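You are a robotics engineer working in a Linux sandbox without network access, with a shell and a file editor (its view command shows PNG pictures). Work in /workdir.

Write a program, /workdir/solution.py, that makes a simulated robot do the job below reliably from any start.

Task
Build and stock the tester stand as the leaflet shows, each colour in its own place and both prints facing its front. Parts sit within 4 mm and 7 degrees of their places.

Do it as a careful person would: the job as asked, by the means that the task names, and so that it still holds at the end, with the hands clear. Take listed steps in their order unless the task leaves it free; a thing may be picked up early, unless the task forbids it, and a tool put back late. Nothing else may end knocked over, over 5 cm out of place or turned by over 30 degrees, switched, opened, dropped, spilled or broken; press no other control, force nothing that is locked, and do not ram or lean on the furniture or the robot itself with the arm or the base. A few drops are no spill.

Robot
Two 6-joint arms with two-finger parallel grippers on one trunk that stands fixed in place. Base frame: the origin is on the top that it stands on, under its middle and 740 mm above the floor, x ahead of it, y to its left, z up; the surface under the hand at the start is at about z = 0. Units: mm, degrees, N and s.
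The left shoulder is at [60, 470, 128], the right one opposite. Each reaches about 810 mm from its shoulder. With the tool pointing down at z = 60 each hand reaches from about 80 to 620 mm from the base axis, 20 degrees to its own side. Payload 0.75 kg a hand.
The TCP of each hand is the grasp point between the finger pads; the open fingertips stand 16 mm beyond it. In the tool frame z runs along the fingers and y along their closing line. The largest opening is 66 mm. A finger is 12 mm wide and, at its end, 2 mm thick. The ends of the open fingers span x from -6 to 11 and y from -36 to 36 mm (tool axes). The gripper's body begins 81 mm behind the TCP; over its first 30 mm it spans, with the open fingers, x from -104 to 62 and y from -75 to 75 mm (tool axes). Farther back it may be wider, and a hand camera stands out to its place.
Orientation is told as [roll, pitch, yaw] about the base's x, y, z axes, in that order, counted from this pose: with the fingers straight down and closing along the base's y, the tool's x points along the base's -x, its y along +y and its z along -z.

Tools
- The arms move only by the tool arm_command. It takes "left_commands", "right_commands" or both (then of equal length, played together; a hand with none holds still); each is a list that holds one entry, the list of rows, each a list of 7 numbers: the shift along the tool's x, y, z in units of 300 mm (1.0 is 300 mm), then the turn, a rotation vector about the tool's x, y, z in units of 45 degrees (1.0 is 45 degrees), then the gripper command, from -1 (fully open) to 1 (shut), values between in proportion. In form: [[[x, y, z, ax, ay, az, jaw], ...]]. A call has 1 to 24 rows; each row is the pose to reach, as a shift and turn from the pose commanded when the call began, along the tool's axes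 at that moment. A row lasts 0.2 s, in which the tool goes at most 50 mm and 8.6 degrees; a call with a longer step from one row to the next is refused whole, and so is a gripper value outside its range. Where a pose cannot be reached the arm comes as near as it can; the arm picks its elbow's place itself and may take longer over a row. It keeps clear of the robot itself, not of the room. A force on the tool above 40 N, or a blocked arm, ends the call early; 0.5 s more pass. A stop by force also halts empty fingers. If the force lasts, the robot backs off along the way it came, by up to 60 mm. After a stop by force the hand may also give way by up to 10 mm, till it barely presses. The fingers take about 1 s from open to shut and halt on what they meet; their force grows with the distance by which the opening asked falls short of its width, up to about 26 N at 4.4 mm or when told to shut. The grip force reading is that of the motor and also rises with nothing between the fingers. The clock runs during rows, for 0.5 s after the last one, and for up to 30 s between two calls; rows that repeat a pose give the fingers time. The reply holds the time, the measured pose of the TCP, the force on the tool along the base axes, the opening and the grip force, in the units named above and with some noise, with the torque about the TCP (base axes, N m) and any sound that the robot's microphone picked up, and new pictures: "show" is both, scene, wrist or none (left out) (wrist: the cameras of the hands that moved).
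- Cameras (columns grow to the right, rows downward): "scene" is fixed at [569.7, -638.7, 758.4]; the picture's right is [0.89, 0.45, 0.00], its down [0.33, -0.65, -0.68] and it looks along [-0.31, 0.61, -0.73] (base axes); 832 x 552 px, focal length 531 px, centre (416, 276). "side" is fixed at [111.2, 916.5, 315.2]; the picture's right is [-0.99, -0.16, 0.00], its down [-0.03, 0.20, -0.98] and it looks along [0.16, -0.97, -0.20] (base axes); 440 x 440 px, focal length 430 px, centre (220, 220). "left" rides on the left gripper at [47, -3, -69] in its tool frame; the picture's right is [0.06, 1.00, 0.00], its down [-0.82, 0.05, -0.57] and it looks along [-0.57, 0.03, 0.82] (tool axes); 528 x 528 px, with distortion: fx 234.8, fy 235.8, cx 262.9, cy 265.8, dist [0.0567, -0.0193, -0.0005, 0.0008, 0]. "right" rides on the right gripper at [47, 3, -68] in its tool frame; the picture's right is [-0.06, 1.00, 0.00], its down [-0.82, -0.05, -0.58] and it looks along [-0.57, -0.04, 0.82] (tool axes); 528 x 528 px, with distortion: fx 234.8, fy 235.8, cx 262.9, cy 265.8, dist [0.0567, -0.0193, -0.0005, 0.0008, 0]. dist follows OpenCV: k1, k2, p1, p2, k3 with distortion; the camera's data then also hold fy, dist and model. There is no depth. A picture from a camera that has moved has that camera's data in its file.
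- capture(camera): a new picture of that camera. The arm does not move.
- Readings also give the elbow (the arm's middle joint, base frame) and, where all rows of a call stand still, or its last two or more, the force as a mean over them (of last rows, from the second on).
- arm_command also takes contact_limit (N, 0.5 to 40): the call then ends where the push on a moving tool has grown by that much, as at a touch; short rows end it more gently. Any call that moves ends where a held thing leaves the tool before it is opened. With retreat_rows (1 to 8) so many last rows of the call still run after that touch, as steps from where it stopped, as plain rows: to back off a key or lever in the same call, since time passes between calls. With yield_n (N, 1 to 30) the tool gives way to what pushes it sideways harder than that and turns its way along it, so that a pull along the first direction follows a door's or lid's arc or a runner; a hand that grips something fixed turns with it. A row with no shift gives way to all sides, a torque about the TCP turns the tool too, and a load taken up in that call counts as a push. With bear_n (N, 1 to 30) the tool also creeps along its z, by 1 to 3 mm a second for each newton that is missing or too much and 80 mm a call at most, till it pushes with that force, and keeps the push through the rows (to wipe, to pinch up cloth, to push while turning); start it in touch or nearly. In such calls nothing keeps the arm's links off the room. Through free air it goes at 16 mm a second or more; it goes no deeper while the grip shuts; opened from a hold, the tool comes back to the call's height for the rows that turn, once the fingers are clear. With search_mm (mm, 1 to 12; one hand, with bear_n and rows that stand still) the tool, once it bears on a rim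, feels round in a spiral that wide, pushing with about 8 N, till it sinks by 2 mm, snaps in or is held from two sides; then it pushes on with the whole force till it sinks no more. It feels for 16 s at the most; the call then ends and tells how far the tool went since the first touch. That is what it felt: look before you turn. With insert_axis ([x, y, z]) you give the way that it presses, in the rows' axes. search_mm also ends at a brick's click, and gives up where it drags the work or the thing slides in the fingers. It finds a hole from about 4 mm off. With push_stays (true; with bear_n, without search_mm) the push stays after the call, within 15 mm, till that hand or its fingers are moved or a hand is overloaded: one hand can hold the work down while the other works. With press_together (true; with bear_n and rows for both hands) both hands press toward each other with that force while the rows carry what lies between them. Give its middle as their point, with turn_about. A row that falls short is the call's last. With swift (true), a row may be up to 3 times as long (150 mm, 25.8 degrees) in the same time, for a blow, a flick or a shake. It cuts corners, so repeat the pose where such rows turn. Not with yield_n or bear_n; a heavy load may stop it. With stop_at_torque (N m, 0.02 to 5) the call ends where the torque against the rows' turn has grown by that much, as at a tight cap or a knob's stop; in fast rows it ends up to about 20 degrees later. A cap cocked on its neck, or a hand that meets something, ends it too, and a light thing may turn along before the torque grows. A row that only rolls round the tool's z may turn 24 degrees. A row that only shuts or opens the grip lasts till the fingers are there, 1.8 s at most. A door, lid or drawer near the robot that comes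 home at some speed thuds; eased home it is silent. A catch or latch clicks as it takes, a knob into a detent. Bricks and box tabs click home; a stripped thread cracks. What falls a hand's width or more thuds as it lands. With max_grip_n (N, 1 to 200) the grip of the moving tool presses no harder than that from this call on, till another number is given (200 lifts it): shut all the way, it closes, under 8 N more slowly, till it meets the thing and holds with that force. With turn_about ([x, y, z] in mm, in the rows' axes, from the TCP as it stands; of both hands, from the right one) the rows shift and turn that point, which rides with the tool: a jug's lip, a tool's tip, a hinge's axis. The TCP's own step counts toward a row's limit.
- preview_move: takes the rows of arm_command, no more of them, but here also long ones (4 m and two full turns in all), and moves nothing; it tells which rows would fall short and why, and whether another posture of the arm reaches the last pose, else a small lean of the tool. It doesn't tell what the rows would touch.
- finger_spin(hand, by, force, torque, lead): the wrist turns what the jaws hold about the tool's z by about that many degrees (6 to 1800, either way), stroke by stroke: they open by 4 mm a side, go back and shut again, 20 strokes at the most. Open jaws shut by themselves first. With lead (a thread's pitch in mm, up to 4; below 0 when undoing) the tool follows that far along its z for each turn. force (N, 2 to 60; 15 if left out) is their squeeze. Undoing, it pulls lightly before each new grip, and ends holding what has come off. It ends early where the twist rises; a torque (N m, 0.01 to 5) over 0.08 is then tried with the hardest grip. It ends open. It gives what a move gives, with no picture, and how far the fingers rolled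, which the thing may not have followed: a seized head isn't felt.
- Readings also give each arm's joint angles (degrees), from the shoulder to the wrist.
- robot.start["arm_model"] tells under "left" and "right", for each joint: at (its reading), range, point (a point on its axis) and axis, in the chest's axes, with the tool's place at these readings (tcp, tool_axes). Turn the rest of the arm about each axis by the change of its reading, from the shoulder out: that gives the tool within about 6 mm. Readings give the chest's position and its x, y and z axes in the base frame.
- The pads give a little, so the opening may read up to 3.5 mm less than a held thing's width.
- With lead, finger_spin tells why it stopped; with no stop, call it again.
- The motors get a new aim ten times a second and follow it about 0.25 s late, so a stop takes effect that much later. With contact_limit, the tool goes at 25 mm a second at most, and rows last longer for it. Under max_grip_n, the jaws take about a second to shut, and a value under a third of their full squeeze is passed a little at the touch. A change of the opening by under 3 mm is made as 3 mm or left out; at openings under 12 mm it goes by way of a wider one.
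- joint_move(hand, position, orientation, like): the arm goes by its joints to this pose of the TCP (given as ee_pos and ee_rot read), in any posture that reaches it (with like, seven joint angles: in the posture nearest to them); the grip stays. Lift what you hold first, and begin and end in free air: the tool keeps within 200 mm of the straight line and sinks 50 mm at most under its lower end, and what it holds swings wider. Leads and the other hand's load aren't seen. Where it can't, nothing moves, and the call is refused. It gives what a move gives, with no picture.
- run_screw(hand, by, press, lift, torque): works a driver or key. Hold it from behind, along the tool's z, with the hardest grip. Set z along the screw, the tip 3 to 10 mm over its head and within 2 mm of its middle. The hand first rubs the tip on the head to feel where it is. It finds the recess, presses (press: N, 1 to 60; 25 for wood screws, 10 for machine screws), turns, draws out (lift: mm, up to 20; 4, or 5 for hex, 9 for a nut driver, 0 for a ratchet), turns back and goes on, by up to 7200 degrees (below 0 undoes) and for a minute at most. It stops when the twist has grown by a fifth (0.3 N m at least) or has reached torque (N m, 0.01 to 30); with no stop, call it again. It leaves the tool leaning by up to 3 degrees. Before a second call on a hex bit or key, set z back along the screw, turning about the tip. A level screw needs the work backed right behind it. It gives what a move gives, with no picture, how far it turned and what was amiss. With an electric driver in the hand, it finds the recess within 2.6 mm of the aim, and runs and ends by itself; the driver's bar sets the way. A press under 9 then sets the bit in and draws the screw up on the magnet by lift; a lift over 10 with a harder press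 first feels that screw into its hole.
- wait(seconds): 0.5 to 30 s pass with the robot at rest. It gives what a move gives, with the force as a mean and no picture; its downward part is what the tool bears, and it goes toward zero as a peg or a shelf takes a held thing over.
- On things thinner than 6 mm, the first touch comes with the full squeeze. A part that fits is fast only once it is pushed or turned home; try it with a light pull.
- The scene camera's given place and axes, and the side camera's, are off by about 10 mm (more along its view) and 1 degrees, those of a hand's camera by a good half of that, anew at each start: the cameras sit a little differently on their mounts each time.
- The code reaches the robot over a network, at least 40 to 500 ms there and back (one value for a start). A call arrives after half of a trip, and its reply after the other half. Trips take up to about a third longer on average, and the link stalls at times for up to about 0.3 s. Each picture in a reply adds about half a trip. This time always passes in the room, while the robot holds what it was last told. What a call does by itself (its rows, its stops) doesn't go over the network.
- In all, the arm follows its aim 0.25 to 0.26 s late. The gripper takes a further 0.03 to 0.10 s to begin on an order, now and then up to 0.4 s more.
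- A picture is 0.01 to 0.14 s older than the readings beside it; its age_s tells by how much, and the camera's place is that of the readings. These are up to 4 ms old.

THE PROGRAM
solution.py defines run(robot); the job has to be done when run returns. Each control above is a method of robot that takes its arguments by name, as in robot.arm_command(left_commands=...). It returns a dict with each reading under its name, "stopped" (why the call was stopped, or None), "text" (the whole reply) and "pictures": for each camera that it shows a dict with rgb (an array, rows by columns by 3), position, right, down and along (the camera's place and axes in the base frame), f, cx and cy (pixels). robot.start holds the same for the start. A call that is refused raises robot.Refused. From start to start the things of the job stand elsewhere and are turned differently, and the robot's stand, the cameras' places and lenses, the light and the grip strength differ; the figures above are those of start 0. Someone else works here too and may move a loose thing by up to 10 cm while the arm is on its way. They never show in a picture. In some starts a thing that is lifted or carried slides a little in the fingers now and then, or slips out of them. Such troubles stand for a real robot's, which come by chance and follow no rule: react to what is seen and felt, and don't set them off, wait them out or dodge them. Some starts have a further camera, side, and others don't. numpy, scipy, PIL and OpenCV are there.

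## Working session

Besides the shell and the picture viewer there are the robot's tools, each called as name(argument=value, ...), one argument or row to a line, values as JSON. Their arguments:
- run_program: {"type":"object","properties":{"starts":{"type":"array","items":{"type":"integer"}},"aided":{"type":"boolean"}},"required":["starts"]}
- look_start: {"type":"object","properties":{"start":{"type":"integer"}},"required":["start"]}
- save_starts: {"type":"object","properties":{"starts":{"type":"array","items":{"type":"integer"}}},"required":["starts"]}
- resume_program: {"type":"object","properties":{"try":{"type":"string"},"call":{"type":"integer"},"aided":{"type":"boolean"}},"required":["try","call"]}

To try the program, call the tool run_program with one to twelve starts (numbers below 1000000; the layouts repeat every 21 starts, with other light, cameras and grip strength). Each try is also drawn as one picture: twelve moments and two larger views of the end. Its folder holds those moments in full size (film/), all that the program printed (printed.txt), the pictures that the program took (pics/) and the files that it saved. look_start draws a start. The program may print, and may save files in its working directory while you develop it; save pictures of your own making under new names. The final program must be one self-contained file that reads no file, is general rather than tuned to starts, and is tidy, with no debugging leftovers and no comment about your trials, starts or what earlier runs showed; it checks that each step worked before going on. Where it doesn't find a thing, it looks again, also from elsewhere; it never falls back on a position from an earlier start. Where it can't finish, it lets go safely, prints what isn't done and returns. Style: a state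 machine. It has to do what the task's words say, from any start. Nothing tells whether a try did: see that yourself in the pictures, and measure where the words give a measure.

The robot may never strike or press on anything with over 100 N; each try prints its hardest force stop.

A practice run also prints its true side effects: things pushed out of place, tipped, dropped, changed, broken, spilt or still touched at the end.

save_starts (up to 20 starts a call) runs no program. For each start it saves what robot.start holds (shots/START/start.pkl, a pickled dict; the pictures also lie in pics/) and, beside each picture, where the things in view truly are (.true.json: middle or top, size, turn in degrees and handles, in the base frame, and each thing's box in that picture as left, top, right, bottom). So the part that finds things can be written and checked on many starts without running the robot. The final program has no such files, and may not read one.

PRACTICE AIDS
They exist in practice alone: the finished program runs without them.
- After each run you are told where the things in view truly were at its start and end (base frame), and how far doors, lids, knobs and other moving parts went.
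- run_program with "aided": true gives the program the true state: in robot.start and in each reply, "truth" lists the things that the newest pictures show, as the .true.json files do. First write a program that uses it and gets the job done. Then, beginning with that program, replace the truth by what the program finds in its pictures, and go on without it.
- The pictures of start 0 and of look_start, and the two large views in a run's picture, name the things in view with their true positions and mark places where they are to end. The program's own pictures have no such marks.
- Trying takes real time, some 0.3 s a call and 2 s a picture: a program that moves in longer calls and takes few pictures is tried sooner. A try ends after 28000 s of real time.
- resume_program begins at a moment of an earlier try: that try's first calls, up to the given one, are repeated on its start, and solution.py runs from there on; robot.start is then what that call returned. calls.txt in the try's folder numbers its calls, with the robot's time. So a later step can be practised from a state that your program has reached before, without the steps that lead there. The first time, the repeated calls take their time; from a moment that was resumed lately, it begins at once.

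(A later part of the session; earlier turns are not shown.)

```bash
cd /workdir && cat dev/src/90_job.py
```

```text
# ---------------------------------------------------------------- the job

class State(enum.Enum):
    CALIBRATE = enum.auto()
    READ_LEAFLET = enum.auto()
    SURVEY = enum.auto()
    CHOOSE = enum.auto()
    SEARCH = enum.auto()
    APPROACH = enum.auto()
    GRASP = enum.auto()
    CARRY = enum.auto()
    FIND_STAND = enum.auto()
    ALIGN = enum.auto()
    INSERT = enum.auto()
    RELEASE = enum.auto()
    VERIFY = enum.auto()
    RECOVER = enum.auto()
    INSPECT = enum.auto()
    FINISH = enum.auto()
    END = enum.auto()


SURVEY_SPOTS = dict(right=[(400, -130), (440, -270), (420, -420), (280, -400), (260, -250), (240, -90), (80, -110), (60, -270)],
                    left=[(70, 130), (210, 230), (340, 230), (400, 90)])
SEARCH_OFFSETS = ((0, 0), (-170, 0), (0, -170), (0, 170), (170, 0))
ALL_ROUND = np.array([0, 180, 90, 270, 45, 225, 135, 315])
# Where a part is aimed, from the middle of its opening, in each further attempt to put it in.
AIM_OFFSETS = ((0, 0), (0, 0), (3.5, 0), (-3.5, 0), (0, 3), (0, -3))
MOST_SETBACKS = 10


def area_around(point, radius):
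    return tuple((max(low, middle - radius), min(high, middle + radius)) for (low, high), middle in zip(TABLE, point))


class Job:
    """The state machine: each state has a method of its name, which returns the next state."""

    def __init__(self, robot):
        self.robot, self.cell = robot, Cell(robot)
        self.views = []
        self.part = self.transfer = None
        self.is_grip_sure = True
        self.setbacks = self.rounds = self.insertions = 0
        self.goal = self.mouth = None

    def run(self):
        state = State.CALIBRATE
        while state is not State.END:
            try:
                state = getattr(self, state.name.lower())()
            except (Setback, self.robot.Refused) as setback:
                print("%s: %s" % (state.name.lower().replace("_", " "), setback))
                state = self.after_setback(state)

    def after_setback(self, state):
        counter = self.part or self
        counter.setbacks += 1
        if counter.setbacks > MOST_SETBACKS:
            return State.FINISH
        return State.RECOVER if self.part else state

    # ------------------------------------------------------------ getting to know the scene

    def calibrate(self):
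        for arm in self.cell.arms:
            arm.take_control()
        self.cell.find_mounts()
        self.views = self.cell.calibrate()
        return State.READ_LEAFLET

    def read_leaflet(self):
        """Finds the leaflet and reads from it which colour goes where."""
        cell = self.cell
        for x, y in ((500, -120), (500, -240), (500, 0), (470, 120), (470, -60), (530, -180)):
            arm = cell.arms[y < 60]
            cell.park(cell.other(arm))
            view = cell.view_of(arm, (x, y, 50), (280, 320), attitudes((-20, 0, 20), (-25, -10)))
            match = view and find_leaflet(view)
            if match and match.clarity > 0.6:
                lipsticks = read_colours(view, match.place, LIPSTICK_X, ROW_Y, LIPSTICK_TINTS)
                pots = read_colours(view, match.place, POT_X, POT_Y, POT_TINTS)
                if lipsticks and pots:
                    cell.fixtures["leaflet"] = [solid.at(levelled(match.place)) for solid in LEAFLET_SOLIDS]
                    cell.parts = kit(lipsticks, pots)
                    self.views.append(view)
                    return State.SURVEY
        raise Setback("the leaflet is not to be read")

    def survey(self):
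        """Looks over the table, from other sides in each further round, till all parts are found."""
        cell = self.cell
        yaw = (0, 50, -50, 100, -100)[self.rounds % 5]
        self.rounds += 1
        for arm in reversed(cell.arms):
            cell.park(cell.other(arm))
            for spot in SURVEY_SPOTS[arm.name]:
                for steps in ((0,), (-12, 0, 12), (-25, 0, 25)):
                    view = cell.view_of(arm, (*spot, 0), (330,), attitudes(yaw + 1.5 * np.array(steps), steps, steps))
                    if view:
                        self.views.append(view)
                        break
        self.locate_parts()
        missing = [part.name for part in cell.parts if part.place is None]
        if missing:
            self.views = self.views[-30:]
            raise Setback("not found yet: " + ", ".join(missing))
        del cell.fixtures["unseen parts"]
        self.views = []
        self.order_panels()
        return State.CHOOSE

    def locate_parts(self):
        """Looks in the views so far for the parts whose places are not known yet."""
        cell, views = self.cell, self.views
        parts = [part for part in cell.parts if part.place is None]
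        if any(part.name in RACK_PLACES for part in parts):
            self.locate_rack([part for part in parts if part.name in RACK_PLACES])
        for part in parts:
            if part.kind is DECK:
                part.place = find_deck(views, cell.occluders(), TABLE)
                if part.place is not None:
                    cell.fixtures["rest"] = [solid.at(part.place) for solid in REST_SOLIDS]
        # The beige lipstick looks much like the table, so it is looked for when the others no longer mislead.
        for part in sorted(parts, key=lambda part: (part.kind is LIPSTICK, part.colour == "beige")):
            if part.kind in (POT, LIPSTICK):
                part.place = (find_pot if part.kind is POT else find_lipstick)(views, part, cell.occluders(), TABLE)

    def locate_rack(self, parts):
        cell = self.cell
        rack = find_rack(self.views, cell.occluders())
        if rack is not None:
            cell.fixtures["rack"] = [RACK_BLOCK.at(rack)]
            for part in parts:
                part.place = rack @ RACK_PLACES[part.name]
            for part in parts:
                if isinstance(part.kind, Card):
                    part.place = with_print_in_front(self.views, part, cell.occluders((part,)))
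                part.home = part.place

    def order_panels(self):
        """The seat that is harder to reach is filled first, so that the other can serve as a halfway stop."""
        cell = self.cell
        first, second = cell.parts[:2]
        costs = [best_transfer(cell, first, first.place, cell.plinth @ part.seat).cost for part in (first, second)]
        if costs[1] > costs[0]:
            first.seat, second.seat = second.seat, first.seat

    # ------------------------------------------------------------ taking a part

    def choose(self):
        """Takes on the leaflet's next step and plans how to do it."""
        self.transfer = None
        self.part = next((part for part in self.cell.parts if not part.is_seated), None)
        if self.part is None:
            return State.INSPECT
        if self.part.place is None:
            return State.SEARCH
        transfer = plan_transfer(self.cell, self.part)
        if transfer.arm is None:
            self.lose_track()
            raise Setback("no grip takes the %s to its seat" % self.part.name)
        self.transfer, self.insertions = transfer, 0
        return State.APPROACH

    def lose_track(self, point=None):
        part = self.part
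        part.last_seen = (part.solids()[0].place[:3, 3] if point is None else point) * [1, 1, 0]
        part.place = part.socket = None

    def search(self):
        """Looks for a part that is not where it was: first near there, then farther off."""
        cell, part = self.cell, self.part
        size = part.kind.solids[0].half.max()
        cell.fixtures["unseen parts"] = [UNSEEN_PARTS[0], block(300, 300, 0, 2 * min(size, 85), *part.last_seen[:2])]
        yaws = ALL_ROUND + 37 * part.setbacks
        if is_in_stand(cell, shift(*part.last_seen)):
            middle = part.solids(cell.plinth @ part.seat)[0].place[:3, 3]
            self.read_seat(cell.views_around(middle, 4, np.array([220, 280]) + size / 2, yaws, (-40, -25)), part.seat)
        for offset in SEARCH_OFFSETS:
            if part.place is None:
                part.place = self.look_around(part.last_seen + (*offset, 0), size, yaws)
        if part.place is None:
            raise Setback("the %s is not to be found" % part.name)
        del cell.fixtures["unseen parts"]
        return State.CHOOSE

    def look_around(self, spot, size, yaws):
        """The place of the lost part if it is near this spot. One that has fallen is looked at again from right above."""
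        cell, part = self.cell, self.part
        for _ in range(2):
            views = cell.views_around(spot, 4, np.array([240, 300]) + size / 2, yaws, (-10, 5))
            place = find_lost(views, part, cell.occluders((part,)), area_around(spot, 130 + size))
            if place is None or place[2, 2] > 0.999 or norm(part.solids(place)[0].place[:2, 3] - spot[:2]) < 50:
                break
            spot = part.solids(place)[0].place[:3, 3]
        return place

    def approach(self):
        """Brings the open fingers round the part, aiming anew by a picture at each stage."""
        cell, part = self.cell, self.part
        arm, hold, grip = self.transfer.arm, self.transfer.hold, self.transfer.grip
        cell.park(cell.other(arm))
        arm.opening = hold.taking
        cell.travel(arm, arm.joints(part.place @ grip @ shift(z=-STAND_OFF - 10)))
        self.sight_part(3.0, (10, 7, 5, 3, 2, 2))
        for backing in (36 if part.kind is PANEL else 26, 5 if hold.is_shallow else 0):
            goal = part.place @ grip @ shift(z=-backing)
            arm.glide(goal)
            arm.settle(goal, PINCH, (1.2, 1.2, 2), 1.0, 5)
            moved_by = self.sight_part(1.0, (5, 3, 2, 2))
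        if moved_by > 1.5:
            arm.settle(part.place @ grip @ shift(z=-backing), PINCH, (1.2, 1.2, 2), 1.0, 5)
        if hold.is_shallow:
            arm.touch_down(part.place @ grip)
        return State.GRASP

    def sight_part(self, slack, reaches):
        """Checks in a new picture that the part is still there, and corrects its place. Returns by how much."""
        part, arm = self.part, self.transfer.arm
        view = arm.look()
        covariance = leeway(view.camera, part.place, slack, slack, (0.5, 0.2))
        if is_in_stand(self.cell, part.place):
            covariance += spread(0, (slack / 2, slack / 4, 0))
        # A part that lies may mirror the lamps, and then shows other contrasts than it does upright.
        models = [part.edges] + [lambda eye: without_contrast(part.edges(eye))] * bool(part.place[2, 2] < 0.8)
        for model in models:
            match = match_edges(view, view.camera, model, part.place, covariance, reaches, self.cell.obstacles(arm, (part,)))
            if match.clarity > CLEAR - 0.04:
                break
        else:
            self.lose_track()
            raise Setback("the %s is not where it was" % part.name)
        before, pinched = part.place, apply(self.transfer.grip, PINCH)
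        part.place = levelled(match.place @ inv(before)) @ before
        part.place[:2, 3] += (apply(match.place, pinched) - apply(part.place, pinched))[:2]
        return norm(part.place[:2, 3] - before[:2, 3])

    def grasp(self):
        part, arm, grip = self.part, self.transfer.arm, self.transfer.grip
        arm.set_opening(0, 7)
        if abs(arm.gap + 1.2 - self.transfer.hold.width) > 2.2:
            self.lose_track()
            raise Setback("the fingers have not closed on the %s" % part.name)
        # The pads centre the part between them, but do not shift it along their faces.
        miss = untwist(inv(part.place @ grip @ shift(*PINCH)) @ arm.tool() @ shift(*PINCH)) * [1, 0, 1, 0, 1, 0]
        arm.held, arm.width = part, self.transfer.hold.width
        arm.grip = grip @ shift(*PINCH) @ twist(miss) @ shift(*-PINCH)
        part.socket = None
        self.is_grip_sure = (part.place[2, 2] > 0.999 or isinstance(part.kind, Card)) and not self.transfer.hold.is_shallow
        arm.glide(shift(z=lift_for(self.cell, part, part.place)) @ arm.tool(), is_free=False)
        return State.CARRY

    # ------------------------------------------------------------ putting it in

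    def carry(self):
        cell, transfer, arm = self.cell, self.transfer, self.transfer.arm
        self.goal = self.mouth = transfer.goal if transfer.socket is None else cell.plinth @ transfer.socket
        cell.travel(arm, arm.joints(shift(z=self.part.kind.depth + 24) @ self.goal @ arm.grip))
        return State.INSERT if transfer.socket is None else State.ALIGN

    def find_stand(self):
        """Looks for the plinth where it has been moved to."""
        cell, arm = self.cell, self.transfer.arm
        cell.fixtures["unseen parts"] = [block(500, 500, 0, 145 if self.part.kind is STRIP else 95).at(cell.plinth)]
        cell.park(arm)
        views = cell.views_around(cell.plinth[:3, 3], 3, (310, 360), ALL_ROUND + 37 * self.part.setbacks)
        hidden = [solid for part in cell.parts if part.socket is None and part is not arm.held for solid in part.solids()]
        place = find_stand(views, cell.stand_edges, hidden, area_around(cell.plinth[:3, 3], 300))
        del cell.fixtures["unseen parts"]
        if place is None:
            raise Setback("the plinth is not to be found")
        cell.move_plinth(place)
        cell.park(cell.other(arm))
        return State.CARRY if arm.held else State.CHOOSE

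    def align(self):
        """Brings the part just above its opening, aiming anew by a picture at each stage."""
        cell, part, arm = self.cell, self.part, self.transfer.arm
        for is_first in (True, False):
            view = arm.look()
            self.correct_grip(view)
            part.place = arm.held_place()
            plinth = cell.track_plinth(view)
            if plinth is None:
                part.setbacks += 1
                return State.FIND_STAND if part.setbacks <= MOST_SETBACKS else State.FINISH
            offset = shift(*AIM_OFFSETS[self.insertions % len(AIM_OFFSETS)])
            self.goal = plinth @ self.transfer.socket @ offset
            self.mouth = self.through_deck(view, plinth) @ offset if part.kind is LIPSTICK else self.goal
            foot = inv(arm.grip)[:3, 3]
            if isinstance(part.kind, Card):
                self.mouth, foot = card_pose(arm, self.goal, -4.5), leading_corner(arm)[1]
            hover = arm.tool(arm.raised_by_shoulder(arm.joints(shift(z=part.kind.depth - 1) @ self.mouth @ arm.grip), foot, 8))
            if is_first:
                arm.glide(shift(z=8) @ hover)
                arm.glide(hover)
                arm.settle(hover, foot, (1.5, 1.5, 2), 0.8, 4)
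            elif arm.settle(hover, foot, part.kind.tolerance, 0.45, 10, self.goal) > 6:
                raise Setback("the %s does not come to rest over its seat" % part.name)
        return State.INSERT

    def correct_grip(self, view):
        """Takes over what the picture shows of how the part sits between the pads."""
        arm = self.transfer.arm
        if self.is_grip_sure:
            arm.grip = slid_grip(view, arm, self.insertions > 0)
        else:
            arm.grip = measured_grip(view, arm)

    def through_deck(self, view, plinth):
        """The goal as the deck's hole has it; the deck has some play on its tabs."""
        deck = next(part for part in self.cell.parts if part.kind is DECK)
        match = match_edges(view, view.camera, deck.edges, plinth @ deck.socket, spread((1.0, 0.7, 0.5), (0.5, 0.3, 0.4)),
                            (6, 4, 3, 2, 2), [solid for part in self.cell.parts if part is not deck for solid in part.solids()])
        place = match.place if match.clarity > CLEAR else plinth @ deck.socket
        nominal = min((deck.seat @ turn(z=angle) for angle in DECK.symmetries), key=lambda seat: abs(seat - deck.socket).sum())
        return place @ inv(nominal) @ self.transfer.socket

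    def insert(self):
        part, arm = self.part, self.transfer.arm
        if self.transfer.socket is None:
            self.correct_grip(arm.look())
            set_down(arm, self.goal @ arm.grip)
            return State.RELEASE
        self.insertions += 1
        left = sink(arm, self.goal, self.mouth)
        if left > part.kind.shortfall:
            raise Setback("the %s has stopped %.0f mm above its seat" % (part.name, left))
        return State.RELEASE

    def release(self):
        part, arm = self.part, self.transfer.arm
        arm.relax()
        part.place = self.goal.copy()
        if self.transfer.socket is None:
            part.place[:2, 3] = arm.held_place()[:2, 3]
        arm.held = None
        arm.set_opening(self.transfer.hold.leaving, 6)
        arm.glide(arm.tool() @ shift(z=-STAND_OFF), is_free=False)
        return State.CHOOSE if self.transfer.socket is None else State.VERIFY

    def verify(self):
        self.check_seat(self.transfer.arm, self.transfer.socket)
        return State.CHOOSE

    def check_seat(self, arm, socket):
        """Makes sure by pictures that the part sits in its socket."""
        cell, part = self.cell, self.part
        self.transfer = None
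        if not self.read_seat(itertools.chain(cell.side_views(arm, part, 3), cell.side_views(cell.other(arm), part, 2)), socket):
            self.lose_track()
            raise Setback("the %s is not to be seen in its seat" % part.name)
        if part.socket is None:
            raise Setback("the %s does not sit right" % part.name)

    def read_seat(self, views, socket):
        """Notes whether the views show the part in this socket, or else where near it. Returns whether they show it."""
        cell, part = self.cell, self.part
        matches = []
        for match in filter(None, (seat_match(cell, view, part, socket) for view in views)):
            matches.append(match)
            if sits_right(match):
                part.socket = socket @ levelled(match.place)
                part.place = cell.plinth @ part.socket
                return True
            if len(matches) > 2:
                break
        if matches:
            part.socket, part.place = None, cell.plinth @ socket @ max(matches, key=lambda match: match.clarity).place
        return bool(matches)

    # ------------------------------------------------------------ setbacks and the end

    def recover(self):
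        """Gets the hand clear, and goes on from where things really are."""
        part = self.part
        if self.transfer is None:
            return State.CHOOSE
        arm = self.transfer.arm
        if arm.holds():
            arm.relax()
            top = self.goal[2, 3] + part.kind.depth + 20 if self.goal is not None else 0
            arm.glide(shift(z=np.clip(top - arm.held_place()[2, 3], 5, 80)) @ arm.tool(), is_free=False)
            return State.CARRY
        if arm.held is not None:
            # It has dropped out a moment before the arm could stop, so a little way back toward where it came from.
            before, now = (part.solids(place)[0].place[:3, 3] for place in (part.place, arm.held_place()))
            arm.held = None
            self.lose_track(now + (before - now) * min(1, 60 / (norm(before - now) + 1e-9)))
        arm.set_opening(self.transfer.hold.leaving)
        backed = arm.tool() @ shift(z=-STAND_OFF)
        arm.glide(backed if arm.reaches(backed) else shift(z=30) @ arm.tool(), is_free=False)
        return State.CHOOSE

    def inspect(self):
        """Looks the whole stand over, in case a later step has disturbed an earlier one."""
        cell = self.cell
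        views = cell.views_around(apply(cell.plinth, (0, 0, 50)), 2, (260, 310), yaw_of(cell.plinth) + np.array([60, 120, 90, 20, 160]), (-40, -25))
        for part in cell.parts:
            if not any(sits_right(seat_match(cell, view, part, part.socket)) for view in views):
                self.part = part
                self.check_seat(min(cell.arms, key=lambda arm: norm(arm.chain.shoulder - part.place[:3, 3])), part.socket)
        return State.FINISH

    def finish(self):
        """Sets down what is still held, takes the hands away and tells what is not done."""
        cell = self.cell
        for arm in cell.arms:
            for step in (put_aside, Cell.park):
                try:
                    step(cell, arm)
                except (Setback, self.robot.Refused) as setback:
                    print("finish: %s" % setback)
        undone = [part.name for part in cell.parts if not part.is_seated] if cell.parts else ["the whole stand"]
        print("Not done: %s." % ", ".join(undone) if undone else "The tester stand is built and stocked.")
        return State.END


def run(robot):
    Job(robot).run()
```

```bash
cd /workdir && cat dev/src/70_cell.py dev/src/80_transfer.py
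```

```text
# ---------------------------------------------------------------- the two arms in their room

POST = [block(90, 90, 0, 700, is_round=True), block(130, 130, 0, 60, is_round=True)]
BEYOND = [block(500, 400, 0, 145, 400, 660)]
# Until the parts and the leaflet have been found, the arms keep clear of all the room where they might be.
UNSEEN_PARTS = [block(700, 1300, 0, 80, 300), block(330, 700, 0, 145, 300, 440)]
UNSEEN_LEAFLET = [solid.at(planar(425, y, 0)) for solid in LEAFLET_SOLIDS for y in (-140, 280, 700)]


class Cell:
    """Both arms, what stands around them, and safe travel among it."""

    def __init__(self, robot):
        self.robot = robot
        self.arms = [Arm(robot, "left"), Arm(robot, "right")]
        bases = [block(230, 230, 0, 70, *arm.chain.shoulder[:2], is_round=True) for arm in self.arms]
        self.fixtures = {"robot": POST + bases, "beyond": BEYOND, "unseen parts": UNSEEN_PARTS, "leaflet": UNSEEN_LEAFLET}
        self.plinth = None
        self.parts = []

    def other(self, arm):
        return self.arms[arm is self.arms[0]]

    def obstacles(self, arm, ignored=(), with_plinth=True):
        """What this arm has to keep clear of; without an arm, all but the robot."""
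        solids = [solid for group in self.fixtures.values() for solid in group]
        if arm is not None:
            solids += arm_solids(self.other(arm))
            ignored = (*ignored, arm.held)
        if self.plinth is not None and with_plinth:
            solids.append(PLINTH_BLOCK.at(self.plinth))
        return solids + [solid for part in self.parts if part not in ignored for solid in part.solids()]

    def occluders(self, ignored=(), with_plinth=True):
        """The solids that are known to stand in the way of a view."""
        unseen = self.fixtures.get("unseen parts", []) + UNSEEN_LEAFLET
        return [solid for solid in self.obstacles(None, ignored, with_plinth) if solid not in unseen]

    def skin(self, arm):
        if arm.held is None:
            return hand_skin(arm.opening)
        return np.vstack([hand_skin(arm.width), with_room(apply(inv(arm.grip), arm.held.kind.skin), 2.0)])

    def travel(self, arm, goal):
        """Takes the arm through free air to these joint readings."""
        skin, solids = self.skin(arm), self.obstacles(arm)
        path = plan_path(arm, goal, skin, solids, 12) or plan_path(arm, goal, skin, solids, 3)
        if path is None:
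            raise Setback("no free way for the %s arm" % arm.name)
        arm.follow(path)

    def park(self, arm):
        goal = arm.joints(pose(TOOL_DOWN, arm.chain.shoulder * [0, 0.92, 0] + [280, 0, 230]))
        if abs(goal - arm.q)[:3].max() > 3 * DEG:
            self.travel(arm, goal)

    def free(self, arm, tools, room=15.0):
        """Those of the tool poses that the arm reaches with room to spare."""
        tools = tools[arm.reaches(tools)]
        if not len(tools):
            return tools
        return tools[arm_clearance(arm, arm.joints(tools), self.skin(arm), self.obstacles(arm)) >= room]

    def nearest(self, arm, tools):
        """The joint readings of the tool pose that takes the least travel and the least bent wrist."""
        q = arm.joints(tools)
        return q[(abs(q - arm.q) @ [2, 2, 2, 1, 1, 0.4] + abs(q[:, 3])).argmin()]

    def find_mounts(self):
        for arm in self.arms:
            mount = find_mount(View(self.robot.start["pictures"][arm.name], arm))
            for x in (260, 200, 320):
                if mount is None:
                    self.travel(arm, arm.joints(pose(TOOL_DOWN, (x, arm.chain.shoulder[1] * 0.6, 230))))
                    mount = find_mount(arm.look())
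            if mount is None:
                raise Setback("the %s camera does not show the fingers" % arm.name)
            arm.rough_mount = mount

    def first_sight_of_plinth(self, arm):
        known = [] if self.plinth is None else [self.plinth[:2, 3]]
        for x, y in known + [(250, 20), (150, 20), (340, 20), (250, 120), (250, -80), (150, 120), (150, -80)]:
            tools = self.free(arm, viewpoints(arm, (x, y, 0), (340,), attitudes((-30, 0, 30), (0,), (-20, -10, 0, 10, 20))))
            if len(tools):
                self.travel(arm, self.nearest(arm, tools))
                view = arm.look()
                match = find_plinth(view)
                if match:
                    return view, match
        raise Setback("the plinth is not to be seen")

    def calibrate(self):
        """Learns where each hand truly is by looking at the plinth from many postures. Returns the views."""
        sightings = []
        for arm in self.arms:
            self.park(self.other(arm))
            view, match = self.first_sight_of_plinth(arm)
            sightings.append((view, inv(view.camera) @ match.place, match.covariance))
            self.plinth, misses = calibrate(self.arms, sightings, levelled(match.place))
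            tools = self.free(arm, viewpoints(arm, self.plinth[:3, 3], (215, 270), attitudes(
                range(-180, 180, 20), (-30, -15, 0, 15, 30), (-25, 0, 25))), 22)
            for goal in sorted(informative(arm, tools, 8), key=lambda q: q[5]):
                self.travel(arm, goal)
                view = arm.look()
                match = find_plinth(view)
                if match:
                    sightings.append((view, inv(view.camera) @ match.place, match.covariance))
                    self.plinth, misses = calibrate(self.arms, sightings, self.plinth)
            if sum(sighting[0].arm is arm and miss < 4 for sighting, miss in zip(sightings, misses)) < 5:
                raise Setback("too few clear views of the plinth from the %s hand" % arm.name)
        return [sighting[0] for sighting in sightings]

    def widen_view(self, arm):
        """Has the empty fingers open with the next move, if there is room for that."""
        if arm_clearance(arm, arm.q[None], hand_skin(Arm.OPEN), self.occluders())[0] > 3:
            arm.opening = Arm.OPEN

    def view_of(self, arm, target, distances, orientations, room=15.0):
        """A picture of the target from the handiest of these viewpoints, or None if none is to be had."""
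        tools = self.free(arm, viewpoints(arm, target, distances, orientations), room)
        if not len(tools):
            return None
        self.travel(arm, self.nearest(arm, tools))
        return arm.look()

    def views_around(self, target, count, distances, yaws, tilts=(-20, 0, 20)):
        """Pictures of the target from so many of these sides, taken by whichever empty hand gets there."""
        views = []
        for yaw in yaws:
            orientations = attitudes((yaw - 20, yaw, yaw + 20), tilts, (-15, 0, 15))
            for arm in sorted(self.arms, key=lambda arm: norm(arm.chain.shoulder - target)):
                if len(views) < count and arm.held is None and arm.reaches(viewpoints(arm, target, distances, orientations)).any():
                    self.park(self.other(arm))
                    self.widen_view(arm)
                    view = self.view_of(arm, target, distances, orientations)
                    if view:
                        views.append(view)
                        break
        return views

    def side_views(self, arm, part, count):
        """Yields pictures of the part from aslant, where heights show; each from another side, the clearest side first."""
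        self.park(self.other(arm))
        self.widen_view(arm)
        body = part.solids()[0]
        distances = np.array([190, 240]) + max(0, 2.5 * body.half[2] - 95)
        tools = self.free(arm, viewpoints(arm, body.place[:3, 3], distances, attitudes(range(-180, 180, 30), (-45, -30, -10))))
        if len(tools):
            q, occluders, cameras = arm.joints(tools), self.occluders((part,)), tools @ arm.mount()
            sights = body.local(cameras[:, :3, 3])
            seen = np.array([len(visible_edges(part.edges, camera, part.place, occluders)) for camera in cameras])
            broadside = abs(sights[:, :2]) @ body.half[1::-1] / norm(sights) / norm(body.half[:2])
            merits = seen / max(seen.max(), 1) + np.minimum(broadside, 0.65) - 0.06 * abs(q - arm.q).sum(1)
            for _ in range(count):
                if merits.max() > -np.inf:
                    best = merits.argmax()
                    merits[norm(tools[:, :3, 0] - tools[best, :3, 0]) < 0.6] = -np.inf
                    self.travel(arm, q[best])
                    yield arm.look()

    def stand_edges(self, eye):
        members = [(part, part.socket) for part in self.parts if part.socket is not None]
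        return group_edges(eye, plinth_edges(eye), members, (DECK, POT))

    def move_plinth(self, place):
        self.plinth = levelled(place)
        for part in self.parts:
            if part.socket is not None:
                part.place = self.plinth @ part.socket

    def track_plinth(self, view):
        """The plinth's pose as this view has it, small errors of the arm included; None if it is not where it was."""
        occluders = [solid.at(part.place) for part in self.parts if part.socket is None and part.place is not None
                     for solid in part.kind.blinds]
        for mm, degrees, reaches in ((2, 0.5, (8, 5, 3, 2, 2)), (8, 3, (24, 16, 10, 6, 3, 2))):
            match = match_edges(view, view.camera, self.stand_edges, self.plinth,
                                leeway(view.camera, self.plinth, mm, degrees, (1, 0.3)), reaches, occluders)
            if match.clarity > CLEAR or match.count < 20:
                if match.count > 70:
                    self.move_plinth(match.place)
                return match.place
        return None


# ---------------------------------------------------------------- choosing a grip

STAND_OFF = 45.0


def is_in_stand(cell, place):
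    return PLINTH_BLOCK.at(cell.plinth).distance(place[:3, 3] * [1, 1, 0]) <= 0


def lift_for(cell, part, place):
    """How far the part has to be lifted straight up before it is free."""
    return max(28.0, part.seat[2, 3] + part.kind.depth + 12 - place[2, 3] if is_in_stand(cell, place) else 0)


def station_costs(cell, arm, part, place, grips, opening, rise, backing):
    """For each of these grips of the part at this place: how awkward it is, infinite where it can't be had."""
    tools, skin = place @ grips, hand_skin(opening)
    stations = np.array([tools, shift(z=rise) @ place @ part.kind.entering(grips) @ grips, shift(z=-4) @ tools, tools @ shift(z=-backing)])
    costs = np.full(len(tools), np.inf)
    usable = arm.reaches(stations.reshape(-1, 4, 4)).reshape(4, -1).all(0)
    if usable.any():
        q = arm.joints(stations[:, usable].reshape(-1, 4, 4)).reshape(4, -1, 6)
        room = np.min([arm_clearance(arm, angles, skin, cell.obstacles(None, (part,))) for angles in q[[0, 3]]]
                      + [clearance(tools[usable], skin[skin[:, 2] < -55], part.solids(place))], 0)
        q = q / DEG
        excess = [45 - q[..., 2].min(0), 35 - q[..., 4].min(0), abs(q[0, :, 5]) - 150, 3 * (q[0, :, 1] - 61), 6 * (5 - room)]
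        costs[usable] = np.where(room > -0.6, ((np.maximum(0, excess) / 12) ** 2).sum(0) + (q[0, :, 3] / 45) ** 2, np.inf)
    return costs


class Transfer:
    """One trip of a part: how awkward it is, the arm, its hold and grip, and the goal; its socket if that is in the stand."""

    def __init__(self, cost=np.inf, arm=None, hold=None, grip=None, goal=None, socket=None):
        self.cost, self.arm, self.hold, self.grip, self.goal, self.socket = cost, arm, hold, grip, goal, socket


def best_transfer(cell, part, start, goal):
    """The least awkward way to take the part from the start to the goal."""
    kind, best = part.kind, Transfer()
    for hold, arm in itertools.product(kind.holds, cell.arms):
        if hold.costs.min() > best.cost:
            continue
        taking = station_costs(cell, arm, part, start, hold.grips, hold.taking, lift_for(cell, part, start), STAND_OFF)
        if np.isfinite(taking).any():
            leaving = station_costs(cell, arm, part, goal, hold.grips, hold.leaving, kind.depth + 12, 20)
            costs = hold.costs + taking + np.array([leaving[hold.turned(angle)] for angle in kind.symmetries])
            turning, grip = np.unravel_index(costs.argmin(), costs.shape)
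            if costs.min() < best.cost:
                turned = goal @ turn(z=kind.symmetries[turning])
                socket = inv(cell.plinth) @ turned if is_in_stand(cell, goal) else None
                best = Transfer(costs.min(), arm, hold, hold.grips[grip], turned, socket)
    return best


def free_spots(cell, part, near):
    """Places on the table with room all round for the part, or else the roomiest ones; the nearest first."""
    points = ground_grid((80, 441), (-340, 301), 10, 40).reshape(-1, 3)
    room = np.min([solid.distance(points) for solid in cell.occluders((part,))], 0)
    points = points[room >= min(45 + norm(part.kind.solids[0].half[:2]), np.sort(room)[-8])]
    return [planar(*point[:2]) for point in sorted(points, key=lambda point: norm(point - near))]


def halfway_stops(cell, part):
    """Halfway stops where the part can be left, to be taken up again with another grip or by the other hand.

    Each comes with the goal that follows it and with what the detour costs.
    """
    seat, spots = cell.plinth @ part.seat, free_spots(cell, part, (part.place[:3, 3] + cell.plinth[:3, 3]) / 2)
    slots = [cell.plinth @ other.seat for other in cell.parts
             if other.kind is part.kind is PANEL and other is not part and other.socket is None and part.socket is None]
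    for stop in spots[:24:2] if part.kind in (POT, LIPSTICK) else slots:
        yield stop, seat, 6
    if part.place[2, 2] < 0.8 and part.kind in (PANEL, LIPSTICK):
        body = part.kind.solids[0]
        flat = flattened(part, part.place)
        flat = shift(*body.half[0] * UP - (flat @ body.place)[:3, 3]) @ flat
        for spot, yaw in itertools.product(spots[:15:3], range(0, 360, 45)):
            for goal in [seat] + slots if part.kind is PANEL else [spot]:
                yield spot @ turn(z=yaw) @ flat, goal, 6 if goal is seat else 20


def plan_transfer(cell, part):
    """The next trip of the part: to its seat, or to a halfway stop if that is much handier."""
    best = best_transfer(cell, part, part.place, cell.plinth @ part.seat)
    # A lipstick that lies is better stood up first, since the hand that has picked it up sees little of the deck.
    least = best.cost + 30 * (part.kind is LIPSTICK and part.place[2, 2] < 0.5)
    for stop, goal, penalty in halfway_stops(cell, part) if least > 14 else ():
        first = best_transfer(cell, part, part.place, stop) if penalty < least else Transfer()
        if first.cost + penalty < least:
            cost = first.cost + penalty + best_transfer(cell, part, first.goal, goal).cost
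            if cost < least:
                best, least = first, cost
    return best


# ---------------------------------------------------------------- putting a part in

def slid_grip(view, arm, has_touched):
    """The grip after what the picture shows of how the part has slid, or pivoted, between the pads."""
    match = find_in_hand(view, arm, has_touched)
    if match.clarity < CLEAR:
        return arm.grip
    change = untwist(arm.grip @ match.place)
    is_plain = norm(change[3:]) > 3 * DEG or (has_touched and norm(change[:2]) > 2.5)
    shares = np.full(6, 1.0 if is_plain else arm.held.kind.sway(apply(arm.grip, CAMERA)))
    shares[2] = abs(change[2]) > 2.5
    return inv(twist(shares * change)) @ arm.grip


def measured_grip(view, arm):
    """The grip on a part that was taken up from where it had fallen, and may sit between the pads in any way."""
    mount, pads = arm.mount(), arm.grip @ shift(*PINCH)
    covariance = moved(spread((3, 0.3, 3), (2, 6, 2)), pads) + moved(spread(0.15, 0.1), arm.grip @ mount)
    steps = list(itertools.product((0, -5, 5), (0, -5, 5), (0, -10, 10)))
    matches = [match_edges(view, mount, arm.held.edges, inv(pads @ shift(x, 0, z) @ turn(y=pivot) @ shift(*-PINCH)), covariance, (6, 4, 3, 2))
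               for x, z, pivot in steps]
    best = max(zip(matches, steps), key=lambda pair: pair[0].clarity - 0.002 * norm(pair[1]))[0]
    return inv(best.place) if best.clarity > CLEAR else arm.grip


def set_down(arm, goal):
    """Lowers the hand from above this pose till the held part, or a fingertip beside it, bears on the table."""
    goal = shift(z=max(0, 1 - apply(goal, hand_skin(arm.width)[:, :3])[:, 2].min())) @ goal
    arm.glide(shift(z=8) @ goal)
    arm.settle(shift(z=8) @ goal, PINCH, (3, 3, 2), 1.0, 3)
    arm.touch_down(goal)


def put_aside(cell, arm):
    """Leaves a part that the hand still holds on a free spot of the table."""
    if not arm.holds():
        arm.held = None
        return
    part, tool = arm.held, arm.tool()
    points = apply(arm.held_place(), part.kind.skin)
    foot = np.r_[points[:, :2].mean(0), points[:, 2].min()]
    hovers = cell.free(arm, np.array([shift(*spot[:3, 3] - foot + 25 * UP) @ tool for spot in free_spots(cell, part, foot)]), 5)
    if len(hovers):
        cell.travel(arm, arm.joints(hovers[0]))
        set_down(arm, shift(z=-25) @ hovers[0])
    part.place, arm.held = arm.held_place(), None
    arm.set_opening(min(arm.width + 10, Arm.OPEN))
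    arm.glide(arm.tool() @ shift(z=-STAND_OFF), is_free=False)


def leading_corner(arm):
    """The end at which a held card goes in first, and that corner of it in the tool's frame."""
    side = 1 if arm.grip[0, 3] > 0 else -1
    return side, apply(inv(arm.grip), (side * arm.held.kind.solids[0].half[0], 0, 0))


def card_pose(arm, goal, overshoot, rise=Card.RISE):
    """The held card's pose with its leading corner so far beyond its place and its other end so much higher."""
    side = leading_corner(arm)[0]
    return goal @ shift(x=side * overshoot) @ arm.held.kind.cocked(side, rise)


def hook_in(arm, goal, mouth):
    """Dips a corner of the held card into its slot, draws it against the slot's end and levels the card there."""
    corner, level = leading_corner(arm)[1], arm.held.kind.depth - 7

    def left():
        return apply(inv(goal) @ arm.tool(), corner)[2] - level

    arm.lower_by_shoulder(corner, left())
    for sway in (1.5, 2.5, 3.5):
        if left() > 3.5:
            wiggle = np.array([shift(z=level - 1) @ mouth @ shift(y=y) @ arm.grip for y in (sway, -sway, 0)])
            arm.follow(arm.joints(wiggle), rest=2, is_free=False)
    if left() > 3.5:
        raise Setback("the %s has not found its slot" % arm.held.name)
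    for overshoot, rise in ((3.0, Card.RISE), (2.0, 0)):
        arm.glide(shift(z=level) @ card_pose(arm, goal, overshoot, rise) @ arm.grip, 2, rest=2, is_free=False)


def sink(arm, goal, mouth):
    """Pushes the held part gently down into its place. Returns how far it has stayed above the bottom.

    The goal is its pose at the bottom; the mouth is the same pose as the opening at the top has it.
    """
    kind = arm.held.kind
    reach = max(kind.solids[0].half[:2])

    def offset():
        return untwist(inv(goal) @ arm.held_place())

    if isinstance(kind, Card):
        hook_in(arm, goal, mouth)
        mouth = card_pose(arm, goal, 2.0, 0)
    else:
        arm.lower_by_shoulder(inv(arm.grip)[:3, 3], offset()[2] - max(kind.depth - 6.5, 0))
    stalls, before = 0, np.inf
    for _ in range(30):
        left = offset()[2]
        stalls = stalls + 1 if before - left < 1.5 else 0
        has_entered, before = left < kind.depth - 3.5, left
        if stalls > (0 if left < 2.2 else 4 if has_entered else 3):
            break
        line = twist(np.clip((left - 5) / (kind.depth - 5), 0, 1) * untwist(inv(goal) @ mouth))
        if has_entered and stalls:
            line = shift(*np.clip(0.5 * (offset()[:2] - line[:2, 3]), -1, 1)) @ line
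        push = min(9, max(5, left + 3.5)) + 1.5 * stalls if has_entered else 6
        target = shift(z=left - push) @ goal @ line
        if stalls:
            radius = 0.5 + 0.5 * stalls
            swing = 0 if kind is POT else min(radius / reach / DEG, 1.5)
            wiggle = [planar(radius * np.cos(angle), radius * np.sin(angle), swing * np.sin(1.5 * angle))
                      for angle in np.arange(1, 7) * np.pi / 3 + stalls]
            arm.follow(arm.joints(target @ np.array(wiggle + [np.eye(4)]) @ arm.grip), rest=1, is_free=False)
        else:
            arm.glide(target @ arm.grip, 5, rest=1, is_free=False)
    return offset()[2]


def find_seated(view, part, place, occluders):
    """Fits a part that should sit at this place, but may have stayed above it, wholly or with one end."""
    matches = [match_edges(view, view.camera, part.edges, place @ offset, covariance, (5, 3, 2, 2), occluders)
               for offset, covariance in part.kind.seatings()]
    return max(matches, key=lambda match: match.clarity - 0.008 * abs(match.place[2, 3] - place[2, 3]))


def seat_match(cell, view, part, socket):
    """The part's pose in the socket's frame as the view shows it; None if it does not show it clearly."""
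    plinth = cell.track_plinth(view)
    if plinth is None:
        return None
    eye = apply(inv(plinth @ socket), view.camera[:3, 3])
    if isinstance(part.kind, Card) and abs(eye[1]) < 0.15 * norm(eye):
        return None
    occluders = cell.occluders((part,), with_plinth=False) + [PLINTH_BLOCK.at(plinth @ shift(z=-3))]
    match = find_seated(view, part, plinth @ socket, occluders)
    match.place = inv(plinth @ socket) @ match.place
    return match if match.clarity > CLEAR and match.count > 15 else None


def sits_right(match):
    miss = np.full(6, np.inf) if match is None else untwist(match.place)
    return norm(miss[:2]) < 3.5 and abs(miss[2]) < 3.2 and norm(miss[3:]) < 5.5 * DEG
```

```bash
cd /workdir && cat dev/src/30_arm.py dev/src/45_room.py; ls runs/027_start119 | head -20
```

```text
# ---------------------------------------------------------------- one arm

class Arm:
    """Moves one soft arm. Poses are true ones: the calibration stands between them and the readings."""

    OPEN = 66.0
    # By how much an aim has to lead each joint: against its load, and against its friction, which grows with the load.
    SAG = np.array([0, -1.0, -0.8, 0, 0, 0]) * DEG
    FRICTION = np.array([0.10, 0.16, 0.33, 0.20, 0.17, 0.12]) * DEG
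    LOAD_FRICTION = np.array([0, 0.5, 0, 0, 0, 0]) * DEG
    # The calibration: joint offsets, joint sag under load, the camera's mount and the arm's stand.
    CALIBRATION_SPREAD = np.r_[np.array([1.5, 2, 2, 3, 3, 3]) * DEG, np.full(4, DEG),
                               0.4, 0.3, 0.6, np.full(3, 0.4 * DEG), 2.0, 2.0, 2.0, np.full(2, 0.3 * DEG)]

    def __init__(self, robot, name):
        self.robot, self.name = robot, name
        start = robot.start
        self.chain = Chain(start["arm_model"][name], np.round(start["chest position"]))
        self.calibration = np.zeros(len(self.CALIBRATION_SPREAD))
        self.rough_mount = inv(self._read_pose(start)) @ camera_pose(start["pictures"][name])
        self.read(start)
        self.aim = self.q.copy()
        self.bias = np.zeros(6)
        self.opening = self.OPEN
        self.held = self.grip = self.width = None

    def _read_pose(self, reply):
        rotation = Rotation.from_euler("xyz", reply[self.name + "_ee_rot"], degrees=True).as_matrix()
        return pose(rotation @ TOOL_DOWN, reply[self.name + "_ee_pos"])

    def read(self, reply):
        """Takes over a reply's readings; the joint angles are refined with the finer tool pose."""
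        q = self.chain.angles(reply[self.name + "_joint angles"])
        tool, told = self.chain.forward(q), self._read_pose(reply)
        error = np.r_[told[:3, 3] - tool[:3, 3], untwist(told @ inv(tool))[3:]]
        weights = 1 / np.array([0.15] * 3 + [0.04 * DEG] * 3)
        system = np.vstack([self.chain.jacobian(q, tool[:3, 3]) * weights[:, None], np.eye(6) / (0.04 * DEG)])
        self.q = q + np.linalg.lstsq(system, np.r_[error * weights, np.zeros(6)], rcond=None)[0]
        self.reply = reply
        self.gap = reply[self.name + "_finger_gap"]
        self.force = np.array(reply[self.name + "_contact_force"])

    def joint_errors(self, q, calibration=None):
        calibration = self.calibration if calibration is None else calibration
        return calibration[:6] + np.r_[0, calibration[6:10], 0] * self.chain.load(q)

    def mount(self, calibration=None):
        calibration = self.calibration if calibration is None else calibration
        return twist(calibration[10:16]) @ self.rough_mount

    def stand(self, calibration=None):
        calibration = self.calibration if calibration is None else calibration
        return shift(*self.chain.shoulder) @ twist(np.r_[calibration[16:], 0]) @ shift(*-self.chain.shoulder)

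    def tool(self, q=None, calibration=None):
        q = self.q if q is None else q
        return self.stand(calibration) @ self.chain.forward(q + self.joint_errors(q, calibration))

    def joints(self, tool):
        """The readings at which the tool truly has these poses."""
        true = self.chain.inverse(inv(self.stand()) @ tool)
        return true - self.joint_errors(true - self.joint_errors(true))

    def reaches(self, tool):
        true = self.chain.inverse(inv(self.stand()) @ tool)
        return self.chain.workable(true) & self.chain.workable(true - self.joint_errors(true))

    def friction(self, q):
        return self.FRICTION + self.LOAD_FRICTION * abs(self.chain.load(q))

    def aim_for(self, q, heading=0.0):
        """The aims under which the joints come to rest at these readings when they arrive with this heading."""
        return q + self.bias + self.SAG * self.chain.load(q) + heading * self.friction(q)

    def holds(self):
        return self.held is not None and self.gap > 0.8 * self.width - 2

    def held_place(self):
        return self.tool() @ inv(self.grip)

    def play(self, aims, **options):
        """Sends one row for each set of joint aims."""
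        jaw = float(np.clip(1 - 2 * self.opening / self.OPEN, -1, 1))
        for first in range(0, len(aims), 24):
            part = np.array(aims[first:first + 24])
            steps = untwist(inv(self.chain.forward(self.aim)) @ self.chain.forward(part))
            rows = [(step / np.repeat([300, 45 * DEG], 3)).tolist() + [jaw] for step in steps]
            self.read(self.robot.arm_command(**{self.name + "_commands": [rows]}, **options))
            self.aim = part[-1]
            if self.reply["stopped"]:
                self.aim = self.q.copy()
                raise Setback("the %s arm was stopped: %s" % (self.name, self.reply["stopped"]))
        if self.held is not None and not self.holds():
            raise Setback("the %s has left the fingers" % self.held.name)

    def take_control(self):
        """Tells the arm its present pose outright, so that the aims of later rows are known exactly."""
        tool = self.chain.forward(self.q)
        orientation = Rotation.from_matrix(tool[:3, :3] @ TOOL_DOWN).as_euler("xyz", degrees=True)
        self.aim = self.q.copy()
        self.read(self.robot.joint_move(hand=self.name, position=tool[:3, 3].tolist(), orientation=orientation.tolist()))

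    def _rows_between(self, start, end, speed):
        """Joint aims from start to end, no farther apart than a row allows."""
        poses = self.chain.forward(np.linspace(start, end, 9))
        steps = untwist(inv(poses[:-1]) @ poses[1:])
        count = 8 * max(norm(steps[:, :3]).max() / speed, norm(steps[:, 3:]).max() / (7.5 * DEG))
        return list(np.linspace(start, end, int(count) + 2)[1:])

    def _ease_to(self, aim, rows=4):
        self.play(list(np.linspace(self.aim, aim, max(rows, len(self._rows_between(self.aim, aim, 10))) + 1)[1:]) + [aim] * 2)

    def _learn_bias(self, heading):
        self.bias += 0.3 * abs(heading) * np.clip(self.aim - self.aim_for(self.q, heading), -0.3 * DEG, 0.3 * DEG)

    def follow(self, path, speed=35.0, rest=3, is_free=True):
        """Runs through joint waypoints, leading each joint by its friction."""
        aims, last, heading = [self.aim], self.q, np.zeros(6)
        for waypoint in path:
            is_moving = abs(waypoint - last) > 0.05 * DEG
            heading = np.where(is_moving, np.sign(waypoint - last), heading)
            aims += self._rows_between(aims[-1], self.aim_for(waypoint, heading), speed)
            last = waypoint
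        before = self.q
        self.play(aims[1:] + aims[-1:] * rest)
        if is_free:
            self._learn_bias(heading * ((self.q - before) * heading > 0.4 * DEG))

    def glide(self, goal, step=7.0, **options):
        """Takes the tool along the straight line to this pose."""
        start = self.tool()
        way = untwist(inv(start) @ goal)
        shares = np.linspace(0, 1, int(max(norm(way[:3]) / step, norm(way[3:]) / (3 * DEG))) + 2)[1:]
        self.follow(self.joints(np.array([start @ twist(share * way) for share in shares])), **options)

    def error(self, goal, point):
        """How far a point of the tool frame, and the tool's turn, are from the goal."""
        tool = self.tool()
        return np.r_[apply(goal, point) - apply(tool, point), untwist(goal @ inv(tool))[3:]]

    def settle(self, goal, point, mm, degrees, rounds, frame=np.eye(4)):
        """Nudges the joints till the point and the tool's turn are near the goal, with tolerances along the frame's axes.

        Returns the error that is left, in tolerances.
        """
        scale = np.kron(np.eye(2), frame[:3, :3].T) / np.r_[mm, np.full(3, degrees * DEG)][:, None]
        for done in range(rounds + 1):
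            error = scale @ self.error(goal, point)
            worst = max(norm(error[:2]), abs(error[2]), norm(error[3:]))
            if worst < 1 + 0.6 * done / rounds or done == rounds:
                return worst
            system = scale @ self.chain.jacobian(self.q + self.joint_errors(self.q), apply(self.tool(), point))
            friction, lead = self.friction(self.q), self.aim - self.aim_for(self.q)
            step = sparse_step(system, error, friction)
            pushing = np.sign(step) * np.maximum(friction, lead * np.sign(step))
            resting = np.clip(lead, -0.6 * friction, 0.6 * friction)
            before = self.q
            self._ease_to(self.aim_for(self.q) + np.where(step == 0, resting, step + pushing))
            self._learn_bias(np.sign(step) * ((self.q - before) * np.sign(step) > 0.12 * DEG))

    def touch_down(self, goal):
        """Lowers the tool by small steps to this pose and a little beyond, but only till it bears on something."""
        unloaded = self.force[2]
        for height in np.arange(self.tool()[2, 3] - goal[2, 3] - 1, -6, -1.0):
            self.follow([self.joints(shift(z=height) @ goal)], rest=1, is_free=False)
            if self.force[2] - unloaded > 7:
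                break
        self.relax()

    def relax(self):
        """Stops pushing against whatever the hand touches."""
        self._ease_to(self.aim_for(self.q), 2)

    def raised_by_shoulder(self, q, point, height):
        """The joint readings after the shoulder alone has raised a point of the tool frame."""
        return q + np.eye(6)[1] * height / self.chain.jacobian(q, apply(self.chain.forward(q), point))[2, 1]

    def lower_by_shoulder(self, point, depth):
        """Lowers a point of the tool frame while friction holds all other joints still, which keeps it on a sure arc."""
        resting = np.clip((self.aim - self.aim_for(self.q)) / self.friction(self.q), -0.3, 0.3)
        resting[1] = 1
        self._ease_to(self.aim_for(self.raised_by_shoulder(self.q, point, -depth), resting), 5)

    def set_opening(self, opening, rows=5):
        self.opening = opening
        self.play([self.aim] * rows)

    def look(self):
        """Lets the arm come to rest and takes a picture with its camera."""
        self.play([self.aim] * 3, show="wrist")
        return View(self.reply["pictures"][self.name], self)


def sparse_step(system, error, effort):
    """The joint step that best removes the error while it moves as few sticky joints as it can."""
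    best, least = None, np.inf
    for chosen in itertools.product((False, True), repeat=6):
        chosen = np.array(chosen)
        if chosen.any():
            step = np.zeros(6)
            step[chosen] = np.linalg.lstsq(system[:, chosen], error, rcond=None)[0]
            scatter = (system[:, chosen] * (0.2 * effort[chosen] + 0.02 * DEG)) ** 2
            cost = ((system @ step - error) ** 2).sum() + 0.3 * scatter.sum()
            if cost < least:
                best, least = step, cost
    return best



# ---------------------------------------------------------------- keeping clear

FINGER_SECTIONS = np.array([(-81, -25, 24, 4, 34), (-50, -27, 28, 5, 33), (-42, -23, 26, 5.8, 30),
                            (-25, -16, 16.5, 4, 19.6), (15, -1.5, 9, 0, 2.3)])
HAND_BODY = (block(50, 150, -100, -80), block(40, 22, -92, -66, 44), block(54, 44, -135, -83, -78),
             block(70, 40, -135, -100, -20), block(76, 76, -215, -135))
PINCH, CAMERA = np.array([3.7, 0.0, 12.0]), np.array([47.0, 0.0, -69.0])


def with_room(points, room):
    return np.column_stack([points, np.broadcast_to(room, len(points))])


@functools.cache
def hand_skin(opening):
    """Points on the hand in the tool frame, each with the room that it needs around it."""
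    rings = []
    for z in (15, 11, 7, 2, -4, -11, -18, -26, -34, -43, -53, -66):
        x0, x1, y0, y1 = (np.interp(z, FINGER_SECTIONS[:, 0], column) for column in FINGER_SECTIONS.T[1:])
        ring = np.array([(x, y + opening / 2, z) for x in np.linspace(x0, x1, 4) for y in (y0, y1)])
        rings += [with_room(ring * [1, side, 1], 0.8 + 0.07 * (15 - z)) for side in (-1, 1)]
    return np.vstack(rings + [with_room(solid.surface(22), 8) for solid in HAND_BODY])


def link(start, end, radius):
    along = (end - start) / norm(end - start)
    across = np.cross(UP, along) / norm(np.cross(UP, along))
    return Solid(pose(np.column_stack([along, across, np.cross(along, across)]), (start + end) / 2),
                 (norm(end - start) / 2 + radius, radius, radius))


def arm_solids(arm):
    _, (_, shoulder, elbow, wrist, _, _), tool = arm.chain.frames(arm.q + arm.joint_errors(arm.q))
    hand = [block(60, 150, -81, -35), block(30, 100, -35, 16), *HAND_BODY]
    return [link(shoulder, elbow + UP, 50), link(elbow, wrist, 45)] + [solid.at(tool) for solid in hand]


def clearance(poses, skin, solids, enough=25.0):
    """For each pose, by how much the skin's points clear the table and the solids."""
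    points = np.einsum("nij,pj->npi", poses[:, :3, :3], skin[:, :3]) + poses[:, None, :3, 3]
    return points_clearance(points, skin[:, 3], solids, enough)


def points_clearance(points, room, solids, enough=25.0):
    result = np.minimum((points[..., 2] - room).min(1), enough)
    low, high = (points - room[:, None]).min(1) - enough, (points + room[:, None]).max(1) + enough
    for solid in solids:
        centre, extent = solid.place[:3, 3], abs(solid.place[:3, :3]) @ solid.half
        near = ((centre + extent > low) & (centre - extent < high)).all(1) & (result > -enough)
        if near.any():
            result[near] = np.minimum(result[near], (solid.distance(points[near]) - room).min(1))
    return result


def arm_clearance(arm, q, skin, solids):
    """For each set of joint readings, by how much the whole arm clears the table and the solids."""
    _, origins, tools = arm.chain.frames(q + arm.joint_errors(q))
    forearm = np.swapaxes(np.linspace(origins[:, 2], origins[:, 4], 7), 0, 1)
    return np.minimum(clearance(arm.stand() @ tools, skin, solids), points_clearance(forearm, np.full(7, 50.0), solids))


def plan_path(arm, goal, skin, solids, wanted):
    """Joint waypoints to the goal that keep clear: straight on, or by way of raised and drawn-in postures."""
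    levers = np.array([700, 700, 500, 250, 250, 130])
    ends = np.array([arm.q, goal])
    room = np.minimum(arm_clearance(arm, ends, skin, solids) - 1.5, wanted)

    def is_clear(start, end):
        samples = np.linspace(start, end, int(abs(end - start) @ levers / 20) + 3)
        needed = np.minimum((room + 0.06 * (abs(samples[:, None] - ends) @ levers)).min(1), wanted)
        return all((arm_clearance(arm, samples[part], skin, solids) >= needed[part]).all()
                   for part in (slice(2, None, 5), slice(None)) if len(samples[part]))

    def detours(end):
        tool = arm.tool(end)
        inward = (arm.chain.shoulder - tool[:3, 3]) * [1, 1, 0]
        inward /= norm(inward)
        steps = np.array(list(itertools.product((0, 30, 70, 130, 200), (0, 30, 90, 170), (0, -50, 50))))[1:]
        tools = np.array([shift(*step @ [UP, inward, np.cross(UP, inward)]) @ tool for step in steps])
        q = arm.joints(tools)
        usable = arm.reaches(tools) & (abs(q - end).max(1) < 80 * DEG)
        return [(0, end)] + [(abs(step) @ [1, 1, 2], via) for step, via in zip(steps[usable], q[usable]) if is_clear(end, via)]

    if is_clear(*ends):
        return [goal]
    pairs = sorted(itertools.product(detours(arm.q), detours(goal)), key=lambda pair: pair[0][0] + pair[1][0])
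    for (_, first), (_, second) in pairs[1:60] + pairs[60::len(pairs) // 150 + 1]:
        if is_clear(first, second):
            return [first, second, goal]
    return None


def attitudes(yaws, tilts, leans=(0,)):
    """Tool orientations: turned about the vertical, tilted about the closing line, leant across it."""
    return np.array([turn(z=yaw) @ pose(TOOL_DOWN) @ turn(y=tilt) @ turn(x=lean)
                     for yaw in yaws for tilt in tilts for lean in leans])


def viewpoints(arm, target, distances, orientations):
    """Tool poses from which the camera has the target in the middle of what the fingers leave free."""
    sight = np.array([-0.12, 0, 0.99])
    return np.concatenate([shift(*target) @ orientations @ shift(*-(arm.mount()[:3, 3] + distance * sight))
                           for distance in distances])


def informative(arm, tools, count):
    """The joint readings, among these tool poses, that tell most about the arm's errors."""
    q = arm.joints(tools)
    systems = []
    for angles, tool, load in zip(q, tools, arm.chain.load(q)):
        jacobian = arm.chain.jacobian(angles, apply(tool, (0, 0, 120))) / np.repeat([0.4, 0.2 * DEG], 3)[:, None]
        systems.append(np.hstack([jacobian, (jacobian * load)[:, 1:5], np.eye(6)[:, [0, 1, 5]] * [2.5, 2.5, 300]]))
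    gains = np.swapaxes(systems, 1, 2) @ systems
    known = np.diag(1 / np.r_[Arm.CALIBRATION_SPREAD[:10], 50, 50, 1] ** 2)
    chosen = []
    for _ in range(count):
        chosen.append(np.linalg.slogdet(known + gains)[1].argmax())
        known = known + gains[chosen[-1]]
        gains[abs(q - q[chosen[-1]]).max(1) < 22 * DEG] = 0
    return q[chosen]
calls.txt
film
film.png
log.pkl
notes.pkl
out.txt
pics
printed.txt
solution.py
```

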